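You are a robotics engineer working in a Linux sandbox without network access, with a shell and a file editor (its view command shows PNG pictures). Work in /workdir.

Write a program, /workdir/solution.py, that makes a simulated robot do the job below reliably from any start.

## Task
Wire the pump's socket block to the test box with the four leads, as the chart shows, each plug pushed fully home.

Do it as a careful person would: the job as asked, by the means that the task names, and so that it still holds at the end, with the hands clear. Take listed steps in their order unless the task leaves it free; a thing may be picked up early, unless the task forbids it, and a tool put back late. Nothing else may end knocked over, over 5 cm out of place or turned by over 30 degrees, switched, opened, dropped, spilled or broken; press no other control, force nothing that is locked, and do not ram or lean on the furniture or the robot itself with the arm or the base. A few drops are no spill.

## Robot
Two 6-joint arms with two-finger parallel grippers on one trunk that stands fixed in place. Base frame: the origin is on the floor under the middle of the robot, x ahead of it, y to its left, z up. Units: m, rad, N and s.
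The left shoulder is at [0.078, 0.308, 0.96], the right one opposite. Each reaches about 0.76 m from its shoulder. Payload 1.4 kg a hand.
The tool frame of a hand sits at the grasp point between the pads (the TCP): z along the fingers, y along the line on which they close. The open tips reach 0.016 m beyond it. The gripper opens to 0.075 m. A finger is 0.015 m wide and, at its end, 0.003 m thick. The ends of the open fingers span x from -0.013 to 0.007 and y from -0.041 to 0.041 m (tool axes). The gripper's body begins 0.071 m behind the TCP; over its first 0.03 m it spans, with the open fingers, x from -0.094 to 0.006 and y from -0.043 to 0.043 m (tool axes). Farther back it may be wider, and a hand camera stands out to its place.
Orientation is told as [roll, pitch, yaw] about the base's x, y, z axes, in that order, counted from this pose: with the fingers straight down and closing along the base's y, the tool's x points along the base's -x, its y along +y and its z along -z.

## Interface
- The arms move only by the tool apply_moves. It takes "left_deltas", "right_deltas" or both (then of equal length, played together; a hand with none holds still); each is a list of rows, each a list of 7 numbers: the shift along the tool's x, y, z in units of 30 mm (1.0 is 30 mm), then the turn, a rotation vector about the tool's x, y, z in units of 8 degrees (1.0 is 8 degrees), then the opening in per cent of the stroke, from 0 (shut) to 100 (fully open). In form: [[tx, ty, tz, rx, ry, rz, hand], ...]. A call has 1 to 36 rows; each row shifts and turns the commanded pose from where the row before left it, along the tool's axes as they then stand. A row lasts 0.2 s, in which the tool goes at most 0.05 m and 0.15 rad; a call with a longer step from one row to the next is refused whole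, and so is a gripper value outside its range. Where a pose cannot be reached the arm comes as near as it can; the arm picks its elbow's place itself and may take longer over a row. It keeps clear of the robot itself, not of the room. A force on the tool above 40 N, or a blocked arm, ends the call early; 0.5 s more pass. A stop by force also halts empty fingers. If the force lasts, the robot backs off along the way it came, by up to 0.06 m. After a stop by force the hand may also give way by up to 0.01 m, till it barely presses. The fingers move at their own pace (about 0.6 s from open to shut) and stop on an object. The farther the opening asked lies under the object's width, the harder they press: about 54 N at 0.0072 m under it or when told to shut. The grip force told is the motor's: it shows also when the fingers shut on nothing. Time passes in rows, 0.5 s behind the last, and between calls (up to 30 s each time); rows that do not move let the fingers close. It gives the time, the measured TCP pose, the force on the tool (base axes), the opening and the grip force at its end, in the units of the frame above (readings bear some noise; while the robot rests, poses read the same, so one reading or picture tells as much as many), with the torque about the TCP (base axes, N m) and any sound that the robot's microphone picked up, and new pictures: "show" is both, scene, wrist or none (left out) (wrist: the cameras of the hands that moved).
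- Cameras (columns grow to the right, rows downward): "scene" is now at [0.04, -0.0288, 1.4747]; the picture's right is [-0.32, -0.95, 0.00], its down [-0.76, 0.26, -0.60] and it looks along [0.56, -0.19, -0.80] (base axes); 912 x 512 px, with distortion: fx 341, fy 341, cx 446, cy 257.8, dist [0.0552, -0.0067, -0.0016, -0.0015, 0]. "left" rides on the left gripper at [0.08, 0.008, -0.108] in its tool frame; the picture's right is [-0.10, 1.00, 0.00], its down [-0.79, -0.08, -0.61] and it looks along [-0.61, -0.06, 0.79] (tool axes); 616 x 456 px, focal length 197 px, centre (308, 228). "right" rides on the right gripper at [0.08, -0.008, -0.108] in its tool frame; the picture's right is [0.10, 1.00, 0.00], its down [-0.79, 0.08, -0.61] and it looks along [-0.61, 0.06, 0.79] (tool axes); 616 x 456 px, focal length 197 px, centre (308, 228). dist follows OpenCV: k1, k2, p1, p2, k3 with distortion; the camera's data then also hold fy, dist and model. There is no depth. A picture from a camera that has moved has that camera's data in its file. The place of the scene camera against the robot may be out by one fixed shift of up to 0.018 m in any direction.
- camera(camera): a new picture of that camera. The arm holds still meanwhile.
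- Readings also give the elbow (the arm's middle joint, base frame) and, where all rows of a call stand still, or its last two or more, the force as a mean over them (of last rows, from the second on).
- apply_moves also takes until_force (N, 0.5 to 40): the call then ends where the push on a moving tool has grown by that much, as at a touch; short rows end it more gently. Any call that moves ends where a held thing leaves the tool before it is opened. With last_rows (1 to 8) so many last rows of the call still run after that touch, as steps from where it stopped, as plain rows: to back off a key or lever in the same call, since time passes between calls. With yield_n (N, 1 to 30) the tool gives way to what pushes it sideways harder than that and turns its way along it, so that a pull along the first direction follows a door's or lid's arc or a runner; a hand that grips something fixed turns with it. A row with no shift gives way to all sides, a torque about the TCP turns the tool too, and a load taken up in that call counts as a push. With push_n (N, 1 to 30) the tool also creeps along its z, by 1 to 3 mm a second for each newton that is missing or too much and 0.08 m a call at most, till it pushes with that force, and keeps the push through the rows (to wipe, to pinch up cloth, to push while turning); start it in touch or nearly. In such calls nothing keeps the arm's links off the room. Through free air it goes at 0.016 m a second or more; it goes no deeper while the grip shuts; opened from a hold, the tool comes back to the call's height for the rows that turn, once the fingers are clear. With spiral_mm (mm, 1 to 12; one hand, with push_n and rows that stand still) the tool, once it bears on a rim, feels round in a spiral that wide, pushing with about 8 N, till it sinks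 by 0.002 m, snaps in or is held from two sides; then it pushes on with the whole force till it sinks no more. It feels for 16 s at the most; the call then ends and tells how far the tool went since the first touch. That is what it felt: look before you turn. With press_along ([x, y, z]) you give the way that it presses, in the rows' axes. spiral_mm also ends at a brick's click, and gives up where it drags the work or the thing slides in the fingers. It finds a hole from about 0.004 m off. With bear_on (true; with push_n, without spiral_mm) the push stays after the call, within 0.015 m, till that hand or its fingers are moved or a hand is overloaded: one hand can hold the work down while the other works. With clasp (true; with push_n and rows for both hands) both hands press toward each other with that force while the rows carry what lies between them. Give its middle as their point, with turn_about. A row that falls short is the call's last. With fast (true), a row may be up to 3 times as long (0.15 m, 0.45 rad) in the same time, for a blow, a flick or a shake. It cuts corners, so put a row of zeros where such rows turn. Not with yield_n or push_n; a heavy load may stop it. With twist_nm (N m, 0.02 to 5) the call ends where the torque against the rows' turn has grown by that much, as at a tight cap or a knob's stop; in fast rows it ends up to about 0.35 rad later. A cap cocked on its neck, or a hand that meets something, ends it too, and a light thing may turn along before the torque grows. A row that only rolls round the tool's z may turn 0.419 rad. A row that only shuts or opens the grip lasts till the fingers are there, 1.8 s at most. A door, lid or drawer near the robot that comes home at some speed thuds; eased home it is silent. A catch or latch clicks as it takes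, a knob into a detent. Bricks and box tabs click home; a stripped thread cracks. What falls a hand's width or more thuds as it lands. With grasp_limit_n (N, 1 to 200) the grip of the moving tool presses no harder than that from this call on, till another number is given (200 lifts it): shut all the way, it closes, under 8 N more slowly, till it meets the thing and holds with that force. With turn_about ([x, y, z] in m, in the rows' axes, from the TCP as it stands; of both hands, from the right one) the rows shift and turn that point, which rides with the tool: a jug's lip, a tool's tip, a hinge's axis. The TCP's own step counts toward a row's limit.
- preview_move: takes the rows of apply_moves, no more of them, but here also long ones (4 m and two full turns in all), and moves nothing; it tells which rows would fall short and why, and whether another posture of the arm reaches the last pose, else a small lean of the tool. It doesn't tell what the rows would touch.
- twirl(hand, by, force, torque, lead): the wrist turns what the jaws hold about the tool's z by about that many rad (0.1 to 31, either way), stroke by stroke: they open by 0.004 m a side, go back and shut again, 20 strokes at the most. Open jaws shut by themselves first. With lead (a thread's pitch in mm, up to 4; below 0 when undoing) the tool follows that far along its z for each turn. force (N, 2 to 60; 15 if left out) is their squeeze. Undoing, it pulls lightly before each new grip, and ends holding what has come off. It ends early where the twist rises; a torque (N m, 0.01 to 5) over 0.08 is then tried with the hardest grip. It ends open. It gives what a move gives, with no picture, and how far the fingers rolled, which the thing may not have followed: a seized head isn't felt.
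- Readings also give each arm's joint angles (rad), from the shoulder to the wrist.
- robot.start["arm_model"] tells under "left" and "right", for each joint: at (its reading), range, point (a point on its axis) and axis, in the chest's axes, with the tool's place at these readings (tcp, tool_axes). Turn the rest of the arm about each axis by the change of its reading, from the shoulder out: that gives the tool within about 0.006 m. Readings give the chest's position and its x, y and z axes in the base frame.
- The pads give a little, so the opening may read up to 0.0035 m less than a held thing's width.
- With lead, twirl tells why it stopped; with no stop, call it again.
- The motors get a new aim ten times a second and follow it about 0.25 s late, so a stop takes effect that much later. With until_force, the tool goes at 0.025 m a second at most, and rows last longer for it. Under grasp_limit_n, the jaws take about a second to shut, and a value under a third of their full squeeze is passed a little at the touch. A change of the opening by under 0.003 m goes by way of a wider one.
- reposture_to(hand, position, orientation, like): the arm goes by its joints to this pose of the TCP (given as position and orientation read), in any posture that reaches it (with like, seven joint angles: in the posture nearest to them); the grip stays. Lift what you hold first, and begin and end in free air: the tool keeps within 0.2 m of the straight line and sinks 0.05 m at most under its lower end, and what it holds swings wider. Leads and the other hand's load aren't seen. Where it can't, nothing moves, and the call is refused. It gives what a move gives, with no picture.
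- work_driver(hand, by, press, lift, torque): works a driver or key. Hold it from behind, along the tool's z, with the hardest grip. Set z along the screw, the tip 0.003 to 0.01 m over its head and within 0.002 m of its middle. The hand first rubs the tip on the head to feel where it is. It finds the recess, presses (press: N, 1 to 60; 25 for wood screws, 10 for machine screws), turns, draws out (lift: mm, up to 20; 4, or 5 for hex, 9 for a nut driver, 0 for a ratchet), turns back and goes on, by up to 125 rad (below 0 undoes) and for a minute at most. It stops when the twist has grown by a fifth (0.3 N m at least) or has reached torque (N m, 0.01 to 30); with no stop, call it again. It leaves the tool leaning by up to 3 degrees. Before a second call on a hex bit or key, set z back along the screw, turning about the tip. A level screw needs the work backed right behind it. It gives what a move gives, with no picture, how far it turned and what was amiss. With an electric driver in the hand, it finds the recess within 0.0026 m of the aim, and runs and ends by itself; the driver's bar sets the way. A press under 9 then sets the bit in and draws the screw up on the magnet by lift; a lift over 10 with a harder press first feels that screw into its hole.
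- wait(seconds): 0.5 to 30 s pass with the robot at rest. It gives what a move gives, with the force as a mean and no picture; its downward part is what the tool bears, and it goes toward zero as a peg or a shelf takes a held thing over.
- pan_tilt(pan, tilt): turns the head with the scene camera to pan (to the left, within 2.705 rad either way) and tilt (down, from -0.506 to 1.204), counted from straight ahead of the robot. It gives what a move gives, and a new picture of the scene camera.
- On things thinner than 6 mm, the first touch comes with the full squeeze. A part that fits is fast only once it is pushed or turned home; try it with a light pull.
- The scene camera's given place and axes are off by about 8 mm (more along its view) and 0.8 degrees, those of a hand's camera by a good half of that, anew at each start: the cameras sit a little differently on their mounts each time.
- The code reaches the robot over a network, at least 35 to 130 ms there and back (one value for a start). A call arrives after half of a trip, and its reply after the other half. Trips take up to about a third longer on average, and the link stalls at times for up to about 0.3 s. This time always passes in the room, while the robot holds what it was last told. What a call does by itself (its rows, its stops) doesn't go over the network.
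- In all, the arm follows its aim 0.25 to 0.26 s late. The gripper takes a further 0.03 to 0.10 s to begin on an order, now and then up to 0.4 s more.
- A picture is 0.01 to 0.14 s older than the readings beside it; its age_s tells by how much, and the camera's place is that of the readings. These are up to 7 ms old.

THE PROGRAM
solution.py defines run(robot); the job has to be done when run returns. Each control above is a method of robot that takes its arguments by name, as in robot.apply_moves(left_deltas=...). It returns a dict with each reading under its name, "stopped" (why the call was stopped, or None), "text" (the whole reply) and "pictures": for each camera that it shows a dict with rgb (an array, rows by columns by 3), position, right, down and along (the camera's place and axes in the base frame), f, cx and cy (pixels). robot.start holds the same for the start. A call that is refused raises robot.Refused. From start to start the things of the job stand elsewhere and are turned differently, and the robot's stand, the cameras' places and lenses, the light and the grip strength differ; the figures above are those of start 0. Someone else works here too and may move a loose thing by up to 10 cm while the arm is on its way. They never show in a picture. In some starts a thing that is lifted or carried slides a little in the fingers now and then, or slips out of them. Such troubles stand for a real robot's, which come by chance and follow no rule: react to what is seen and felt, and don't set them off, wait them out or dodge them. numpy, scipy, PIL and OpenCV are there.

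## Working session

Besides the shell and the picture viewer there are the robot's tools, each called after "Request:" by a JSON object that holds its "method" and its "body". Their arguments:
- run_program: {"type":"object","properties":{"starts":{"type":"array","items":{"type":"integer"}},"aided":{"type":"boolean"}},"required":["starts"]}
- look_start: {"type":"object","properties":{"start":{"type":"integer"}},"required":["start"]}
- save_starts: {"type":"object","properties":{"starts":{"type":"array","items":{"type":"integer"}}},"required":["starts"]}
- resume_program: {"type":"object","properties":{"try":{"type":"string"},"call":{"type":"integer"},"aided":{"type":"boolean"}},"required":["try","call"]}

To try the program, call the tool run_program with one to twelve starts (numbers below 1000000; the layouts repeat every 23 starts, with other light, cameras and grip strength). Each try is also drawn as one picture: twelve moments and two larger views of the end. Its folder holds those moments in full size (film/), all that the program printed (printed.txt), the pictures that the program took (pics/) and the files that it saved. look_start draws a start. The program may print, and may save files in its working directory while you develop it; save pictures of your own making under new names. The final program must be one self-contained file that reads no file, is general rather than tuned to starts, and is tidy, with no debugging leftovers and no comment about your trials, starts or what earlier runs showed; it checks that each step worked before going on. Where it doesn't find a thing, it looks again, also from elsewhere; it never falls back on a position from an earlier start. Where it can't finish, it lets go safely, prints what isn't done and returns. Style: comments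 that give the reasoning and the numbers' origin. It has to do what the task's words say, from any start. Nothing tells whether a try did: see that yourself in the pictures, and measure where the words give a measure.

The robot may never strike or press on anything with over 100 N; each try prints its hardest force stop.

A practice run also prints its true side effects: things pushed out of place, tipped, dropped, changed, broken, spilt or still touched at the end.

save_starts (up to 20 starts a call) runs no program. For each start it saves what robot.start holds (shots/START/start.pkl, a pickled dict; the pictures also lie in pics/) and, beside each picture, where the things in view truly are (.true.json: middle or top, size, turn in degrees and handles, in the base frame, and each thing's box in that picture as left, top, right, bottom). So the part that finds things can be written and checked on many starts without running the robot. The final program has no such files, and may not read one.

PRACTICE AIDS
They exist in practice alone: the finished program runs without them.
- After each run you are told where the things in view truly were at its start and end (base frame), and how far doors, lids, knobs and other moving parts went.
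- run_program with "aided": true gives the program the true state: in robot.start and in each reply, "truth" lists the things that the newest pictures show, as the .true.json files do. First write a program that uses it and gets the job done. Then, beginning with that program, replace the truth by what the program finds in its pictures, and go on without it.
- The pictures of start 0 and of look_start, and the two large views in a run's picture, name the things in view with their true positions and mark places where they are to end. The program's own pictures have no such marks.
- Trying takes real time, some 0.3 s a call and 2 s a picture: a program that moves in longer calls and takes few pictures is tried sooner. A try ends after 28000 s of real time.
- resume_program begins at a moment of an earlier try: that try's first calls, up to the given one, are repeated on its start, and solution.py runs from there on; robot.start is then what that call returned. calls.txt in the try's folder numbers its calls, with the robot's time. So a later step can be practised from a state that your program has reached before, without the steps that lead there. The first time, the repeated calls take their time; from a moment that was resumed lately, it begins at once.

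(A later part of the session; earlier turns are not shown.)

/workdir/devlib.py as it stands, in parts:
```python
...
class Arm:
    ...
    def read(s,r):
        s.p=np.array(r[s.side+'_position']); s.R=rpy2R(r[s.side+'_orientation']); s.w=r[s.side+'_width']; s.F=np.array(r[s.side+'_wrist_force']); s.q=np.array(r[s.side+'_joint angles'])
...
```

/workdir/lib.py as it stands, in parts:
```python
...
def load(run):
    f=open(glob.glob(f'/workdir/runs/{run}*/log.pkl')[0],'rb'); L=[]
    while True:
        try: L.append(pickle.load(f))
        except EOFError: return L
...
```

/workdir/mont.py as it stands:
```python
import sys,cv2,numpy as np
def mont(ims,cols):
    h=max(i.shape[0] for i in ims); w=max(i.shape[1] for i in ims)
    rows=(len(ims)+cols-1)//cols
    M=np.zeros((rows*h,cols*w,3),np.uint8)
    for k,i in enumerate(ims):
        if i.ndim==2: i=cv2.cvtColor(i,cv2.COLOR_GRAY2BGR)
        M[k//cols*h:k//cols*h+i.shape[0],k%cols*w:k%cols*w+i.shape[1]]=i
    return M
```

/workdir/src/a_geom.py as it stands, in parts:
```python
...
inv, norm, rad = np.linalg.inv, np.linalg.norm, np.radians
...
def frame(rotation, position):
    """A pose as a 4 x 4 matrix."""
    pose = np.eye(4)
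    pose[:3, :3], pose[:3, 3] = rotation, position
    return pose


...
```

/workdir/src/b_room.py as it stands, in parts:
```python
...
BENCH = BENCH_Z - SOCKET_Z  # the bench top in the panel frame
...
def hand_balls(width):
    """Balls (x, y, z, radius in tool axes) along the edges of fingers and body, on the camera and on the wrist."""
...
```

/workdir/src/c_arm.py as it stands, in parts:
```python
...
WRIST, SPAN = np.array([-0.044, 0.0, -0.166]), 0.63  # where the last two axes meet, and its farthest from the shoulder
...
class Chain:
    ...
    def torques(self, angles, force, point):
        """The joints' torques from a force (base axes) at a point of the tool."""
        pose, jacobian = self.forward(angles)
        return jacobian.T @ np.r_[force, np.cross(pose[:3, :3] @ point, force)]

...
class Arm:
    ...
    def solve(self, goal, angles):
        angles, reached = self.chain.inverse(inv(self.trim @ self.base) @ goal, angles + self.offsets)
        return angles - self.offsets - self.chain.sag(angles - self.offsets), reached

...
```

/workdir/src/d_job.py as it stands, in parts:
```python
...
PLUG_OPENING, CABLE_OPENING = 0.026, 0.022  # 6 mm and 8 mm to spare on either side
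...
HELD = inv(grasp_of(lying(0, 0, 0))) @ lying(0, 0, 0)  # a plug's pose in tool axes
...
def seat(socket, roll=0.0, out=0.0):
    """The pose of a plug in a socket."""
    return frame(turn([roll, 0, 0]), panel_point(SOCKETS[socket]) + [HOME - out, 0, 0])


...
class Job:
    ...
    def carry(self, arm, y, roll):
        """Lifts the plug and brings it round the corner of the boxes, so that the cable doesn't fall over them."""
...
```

View /workdir/v/a.png

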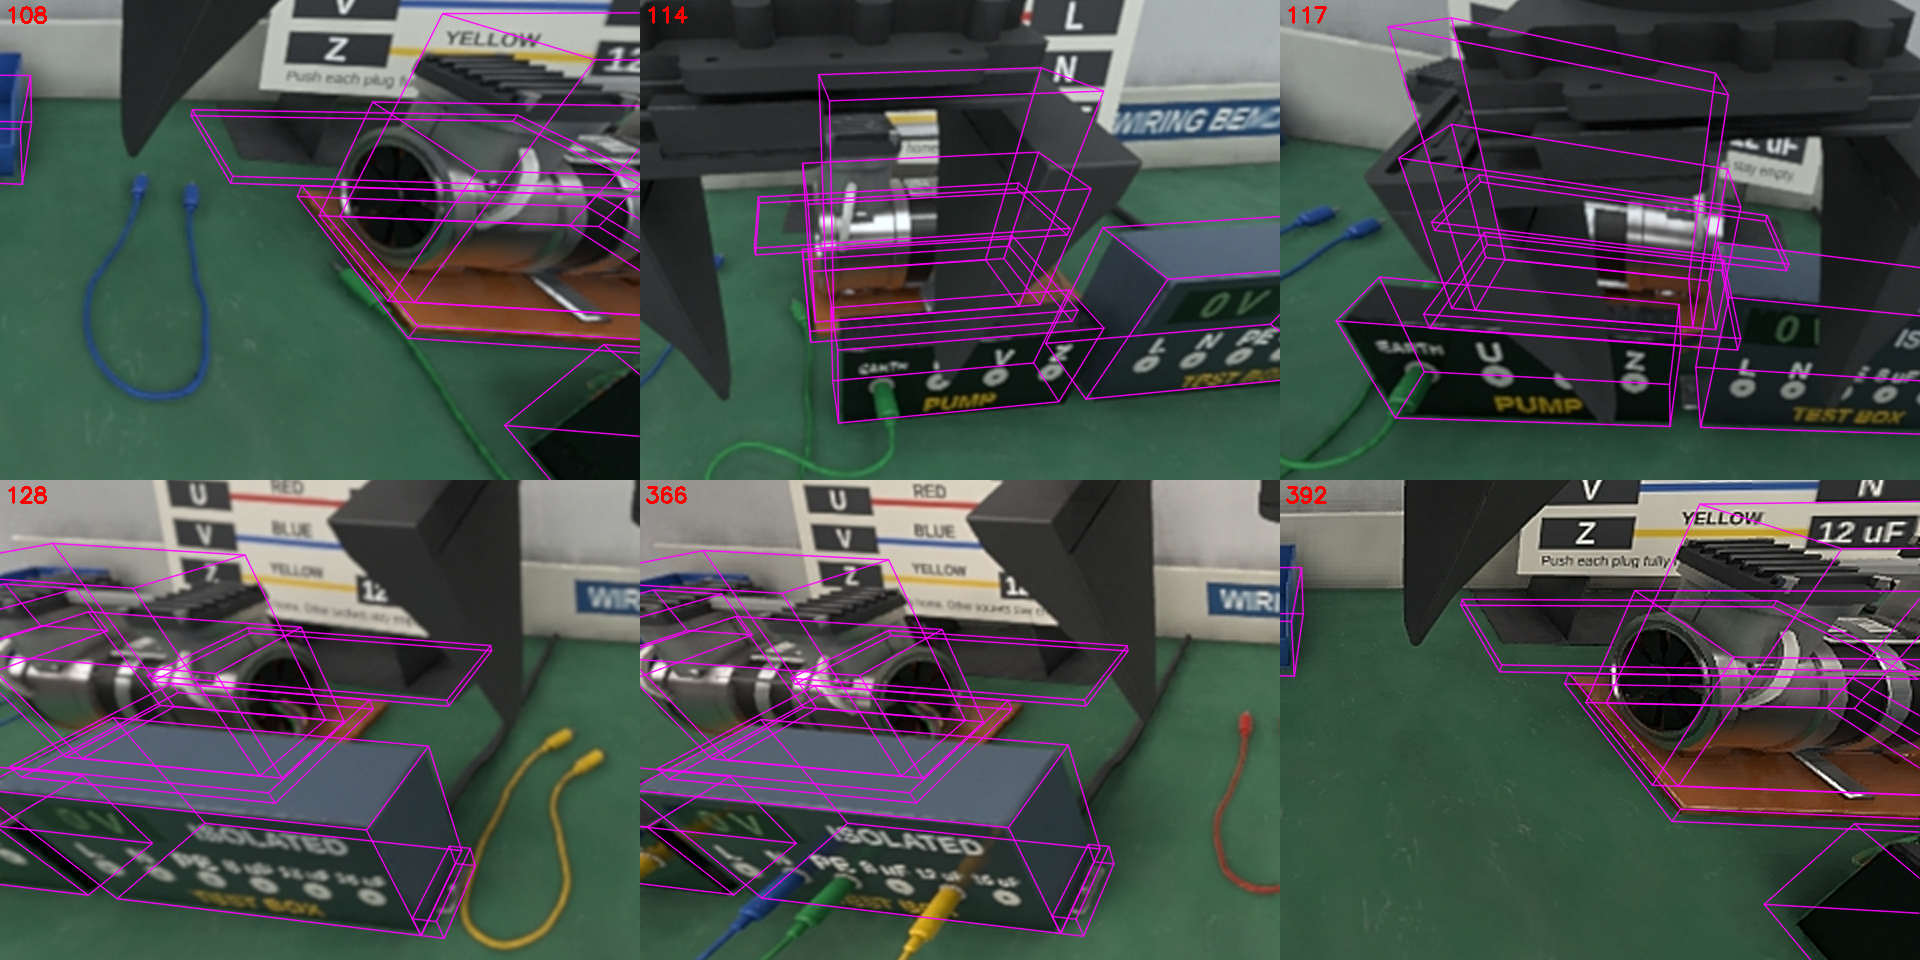

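```bash
cd /workdir; cat > t33.py <<'E'
from lib import *
exec(open('dev.py').read())
def note(*a): pass
class R: start=pickle.load(open(f'shots/16/start.pkl','rb'))
J=Job(R); A=J.arms[0]
print(A.chain.low,A.chain.high)
for y0 in (0.0,0.02,0.04,0.07,0.09):
    J.panel=frame(np.eye(3),[.491,y0,.785])
    for a in J.arms: a.base=inv(J.panel)
    for roll in (20,35,45,55,65,75):
        g=seat('PE',-rad(roll))@inv(HELD)
        w=carry(inv(A.base)@g,WRIST)-A.chain.points[0]
        sw=-np.arctan2(w[1],w[0])
        q,ok=A.solve(g,np.array([sw,0.6,1.8,0.3,1.57,sw]))
        b=hand_balls(PLUG_OPENING); low=(carry(g,b[:,:3])[:,2]-b[:,3]).min()-BENCH
        print(y0,roll,ok,q,'span %.3f'%norm(w),'low %.3f'%low, 'tau',A.chain.torques(q,np.array([18.,0,0]),[0,0,0.02]))
for y0 in (0.22,0.25):
    A=J.arms[1]
    J.panel=frame(np.eye(3),[.491,y0,.785])
    for a in J.arms: a.base=inv(J.panel)
    for roll in (0,20,35,45,55):
        g=seat('U',rad(roll))@inv(HELD)
        w=carry(inv(A.base)@g,WRIST)-A.chain.points[0]
        sw=-np.arctan2(w[1],w[0])
        q,ok=A.solve(g,np.array([sw,0.6,1.8,0.3,1.57,sw]))
        print('U',y0,roll,ok,q,'span %.3f'%norm(w))
E
python3 t33.py; for r in 020_start16 020_start1; do grep -n -A22 '== red U' runs/$r/notes.txt | grep -v -e align -e 'doubt [4-9]' | sed 's/cmd-pos \[[^]]*\]//' | cut -c1-150 | head -40; done
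```

```text
[-2.6 -1.5  0.  -1.5  0.  -2.1] [3.  2.1 3.1 1.5 3.1 2.1]
0.0 20 False [1.  1.5 0.2 0.7 2.1 1. ] span 0.628 low 0.036 tau [-10.2  -1.5  -1.7  -1.9   2.5  -0. ]
0.0 35 False [1.  1.5 0.4 0.4 1.9 1.1] span 0.596 low 0.032 tau [-10.8  -1.6  -1.8  -1.7   2.6  -0. ]
0.0 45 True [ 1.   1.3  0.8 -0.   1.9  1.1] span 0.578 low 0.031 tau [-10.8  -1.6  -2.3  -1.5   2.7  -0. ]
0.0 55 True [ 1.   1.3  1.  -0.3  1.8  1.2] span 0.564 low 0.030 tau [-10.8  -1.6  -2.4  -1.2   2.8  -0. ]
0.0 65 True [ 0.9  1.3  1.1 -0.6  1.8  1.3] span 0.555 low 0.028 tau [-10.8  -1.7  -2.4  -0.9   2.9  -0. ]
0.0 75 True [ 0.9  1.4  1.1 -0.8  1.7  1.4] span 0.551 low 0.019 tau [-10.8  -1.7  -2.2  -0.5   2.9  -0. ]
0.02 20 False [1.  1.5 0.2 0.7 2.  1. ] span 0.611 low 0.036 tau [-10.   -1.6  -1.7  -2.    2.5  -0. ]
0.02 35 True [1.  1.3 0.7 0.2 1.9 1.1] span 0.579 low 0.032 tau [-10.5  -1.6  -2.3  -1.8   2.6  -0. ]
0.02 45 True [ 1.   1.2  1.  -0.1  1.9  1.1] span 0.562 low 0.031 tau [-10.5  -1.7  -2.6  -1.5   2.7  -0. ]
0.02 55 True [ 0.9  1.2  1.2 -0.4  1.8  1.2] span 0.548 low 0.030 tau [-10.5  -1.7  -2.7  -1.3   2.8  -0. ]
0.02 65 True [ 0.9  1.3  1.2 -0.6  1.7  1.3] span 0.539 low 0.028 tau [-10.5  -1.7  -2.6  -0.9   2.9  -0. ]
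0.02 75 True [ 0.9  1.3  1.3 -0.9  1.7  1.4] span 0.536 low 0.019 tau [-10.5  -1.8  -2.5  -0.5   2.9  -0. ]
0.04 20 False [1.  1.6 0.1 0.7 2.  1. ] span 0.594 low 0.036 tau [-9.9 -1.6 -1.6 -2.   2.4 -0. ]
0.04 35 True [1.  1.2 0.9 0.1 1.9 1.1] span 0.563 low 0.032 tau [-10.1  -1.7  -2.6  -1.8   2.6  -0. ]
0.04 45 True [ 0.9  1.2  1.2 -0.2  1.8  1.1] span 0.545 low 0.031 tau [-10.1  -1.7  -2.9  -1.6   2.7  -0. ]
0.04 55 True [ 0.9  1.2  1.3 -0.5  1.8  1.2] span 0.532 low 0.030 tau [-10.1  -1.8  -2.9  -1.3   2.8  -0. ]
0.04 65 True [ 0.9  1.2  1.4 -0.7  1.7  1.3] span 0.524 low 0.028 tau [-10.1  -1.8  -2.9  -0.9   2.9  -0. ]
0.04 75 True [ 0.9  1.3  1.4 -0.9  1.7  1.4] span 0.520 low 0.019 tau [-10.1  -1.8  -2.7  -0.5   2.9  -0. ]
0.07 20 True [1.  1.3 0.7 0.4 2.  0.9] span 0.569 low 0.036 tau [-9.6 -1.7 -2.5 -2.1  2.4 -0. ]
0.07 35 True [ 0.9  1.1  1.2 -0.1  1.9  1. ] span 0.538 low 0.032 tau [-9.6 -1.8 -3.1 -1.9  2.5 -0. ]
0.07 45 True [ 0.9  1.1  1.3 -0.3  1.8  1.1] span 0.522 low 0.031 tau [-9.6 -1.8 -3.2 -1.7  2.7 -0. ]
0.07 55 True [ 0.9  1.1  1.5 -0.6  1.7  1.2] span 0.509 low 0.030 tau [-9.6 -1.9 -3.3 -1.4  2.8 -0. ]
0.07 65 True [ 0.9  1.1  1.5 -0.8  1.7  1.3] span 0.501 low 0.028 tau [-9.6 -1.9 -3.2 -1.   2.9 -0. ]
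0.07 75 True [ 0.9  1.2  1.5 -1.   1.6  1.4] span 0.497 low 0.019 tau [-9.5 -1.9 -3.  -0.6  2.9 -0. ]
0.09 20 True [1.  1.1 0.9 0.3 2.  0.9] span 0.553 low 0.036 tau [-9.2 -1.7 -2.9 -2.2  2.4 -0. ]
0.09 35 True [ 0.9  1.   1.3 -0.1  1.9  1. ] span 0.523 low 0.032 tau [-9.2 -1.8 -3.3 -1.9  2.5 -0. ]
0.09 45 True [ 0.9  1.   1.5 -0.4  1.8  1.1] span 0.506 low 0.031 tau [-9.2 -1.9 -3.5 -1.7  2.6 -0. ]
0.09 55 True [ 0.9  1.   1.6 -0.6  1.7  1.2] span 0.493 low 0.030 tau [-9.2 -1.9 -3.5 -1.4  2.7 -0. ]
0.09 65 True [ 0.8  1.1  1.6 -0.9  1.7  1.3] span 0.486 low 0.028 tau [-9.2 -2.  -3.4 -1.   2.8 -0. ]
0.09 75 True [ 0.8  1.2  1.6 -1.1  1.6  1.4] span 0.483 low 0.019 tau [-9.2 -2.  -3.2 -0.6  2.9 -0. ]
U 0.22 0 False [1.  1.4 0.3 0.9 2.2 0.8] span 0.574
U 0.22 20 True [0.9 1.  1.2 0.2 2.  0.9] span 0.529
U 0.22 35 True [ 0.9  0.9  1.5 -0.2  1.8  1. ] span 0.499
U 0.22 45 True [ 0.8  0.9  1.6 -0.5  1.7  1.1] span 0.483
U 0.22 55 True [ 0.8  1.   1.7 -0.7  1.7  1.2] span 0.471
U 0.25 0 False [1.  1.3 0.5 0.8 2.2 0.8] span 0.599
U 0.25 20 True [1.  1.1 0.9 0.3 2.  0.9] span 0.553
U 0.25 35 True [ 0.9  1.   1.3 -0.1  1.9  1. ] span 0.523
U 0.25 45 True [ 0.9  1.   1.5 -0.4  1.8  1.1] span 0.506
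U 0.25 55 True [ 0.9  1.   1.6 -0.6  1.7  1.2] span 0.494
458:906 == red U
459-910 view right (-100,-455,140 h-0) truth (121,-572,-39 h127 t90) (-16,-221,0 h0 t91)
460-910    seen red (101,-545,-38 h-52) 0.51 38 doubt 3.9
464-913 view right (-110,-245,120 h-0) truth (121,-572,-39 h127 t90) (-16,-221,0 h0 t91)
465-913    seen red (108,-554,-38 h-54) 0.83 38 doubt 0.0
469-916 view left (-100,45,140 h-0) truth (121,-572,-39 h127 t90) (-16,-221,0 h0 t91)
473-919 view left (-20,175,200 h-0) truth (121,-572,-39 h127 t90) (-16,-221,0 h0 t91)
474-922 view left (-100,275,160 h-0) truth (121,-572,-39 h127 t90) (-16,-221,0 h0 t91)
475-925 view left (20,315,180 h10) truth (121,-572,-39 h127 t90) (-16,-221,0 h0 t91)
477-930    seated EARTH [-3.3] 0.68 truth (-16,-6,0 h0 t91) (-39,-36,-28 h-93 t50)
478-930    seated 12 uF [0.3] 0.81 truth (-16,-381,0 h0 t90) (-16,-141,0 h0 t90)
479-930    seated Z [1.2] 0.76 truth (-16,-381,0 h0 t90) (-16,-141,0 h0 t90)
480-930    seated L [0.9] 0.84 truth (121,-572,-39 h127 t90) (-16,-221,0 h0 t91)
411:665 == red U
412-669 view right (-20,-585,200 h-0) truth (-16,-219,0 h0 t90) (11,-600,-39 h-67 t90)
413-669    seen red (10,-599,-38 h-67) 0.90 21 doubt 0.0
417-669   do fit_plug 0.01 right ['(10,-599,-38 h-67)', '(7,-590,-26 h-67)']
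418-672    hover (8,-600,-38 h-68) 0.87 truth (-16,-219,0 h0 t90) (11,-600,-39 h-67 t90)
419-672    costs [0.  0.2 0.3]
420-674    near pos [   5.2 -589.5   -9. ]  goal-pos [-0.9 -1.4 -0.8 -0.1  0.3 -0.3] F [ 0.2 -0.1  1.8] w 0.0256
421-675    down pos [   5.3 -589.6  -25.1]  goal-pos [-1.  -1.2 -0.7 -0.1  0.3 -0.1] F [-0.6  0.8  4. ] w 0.0256
422-676    shut pos [   6.  -591.2  -25.4]   F [0.3 0.2 3.7] w 0.0117
423-684    carried True pos [-90.3 -45.4  45.3]   F [0.7 0.1 1.6] w 0.0117
425-687    in hand [-1.6 -0.1 -7.3] 0.88 ahead -1.2 true (-46.0,-46.8,9.0 t91) rel (1.7,-4.2,0.0)
426-689       before [-4.3  1.1  6.6]
427-692       creep [-0.3  0.1  3.6]
429-693    touch [-0.7 -0.1  3.9] true (-28.0,-48.7,0.0 t90) rel (1.3,-3.5,0.2)
430-695       slide [ 0.8 -0.4  3.7]
431-696       slide [ 1.5 -0.3  3.2]
433-699    8 N [ 4.9 -0.1  3.7] true (-22.0,-48.7,0.0 t91) rel (1.6,-3.6,0.7)
```

```bash
cd /workdir
rm -rf src_old; cp -r src src_old
python3 - <<'E'
import cv2,glob,numpy as np
ims=[cv2.resize(cv2.imread(glob.glob(f'/workdir/shots/{s}/pics/*scene.png')[0])[40:420,60:860],(600,285)) for s in (2,4,5,7,10,11,13,14,18,19,21,22)]
cv2.imwrite('/workdir/v/a.png',np.vstack([np.hstack(ims[i:i+3]) for i in range(0,12,3)]))
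E
```

```text
(no output)
```

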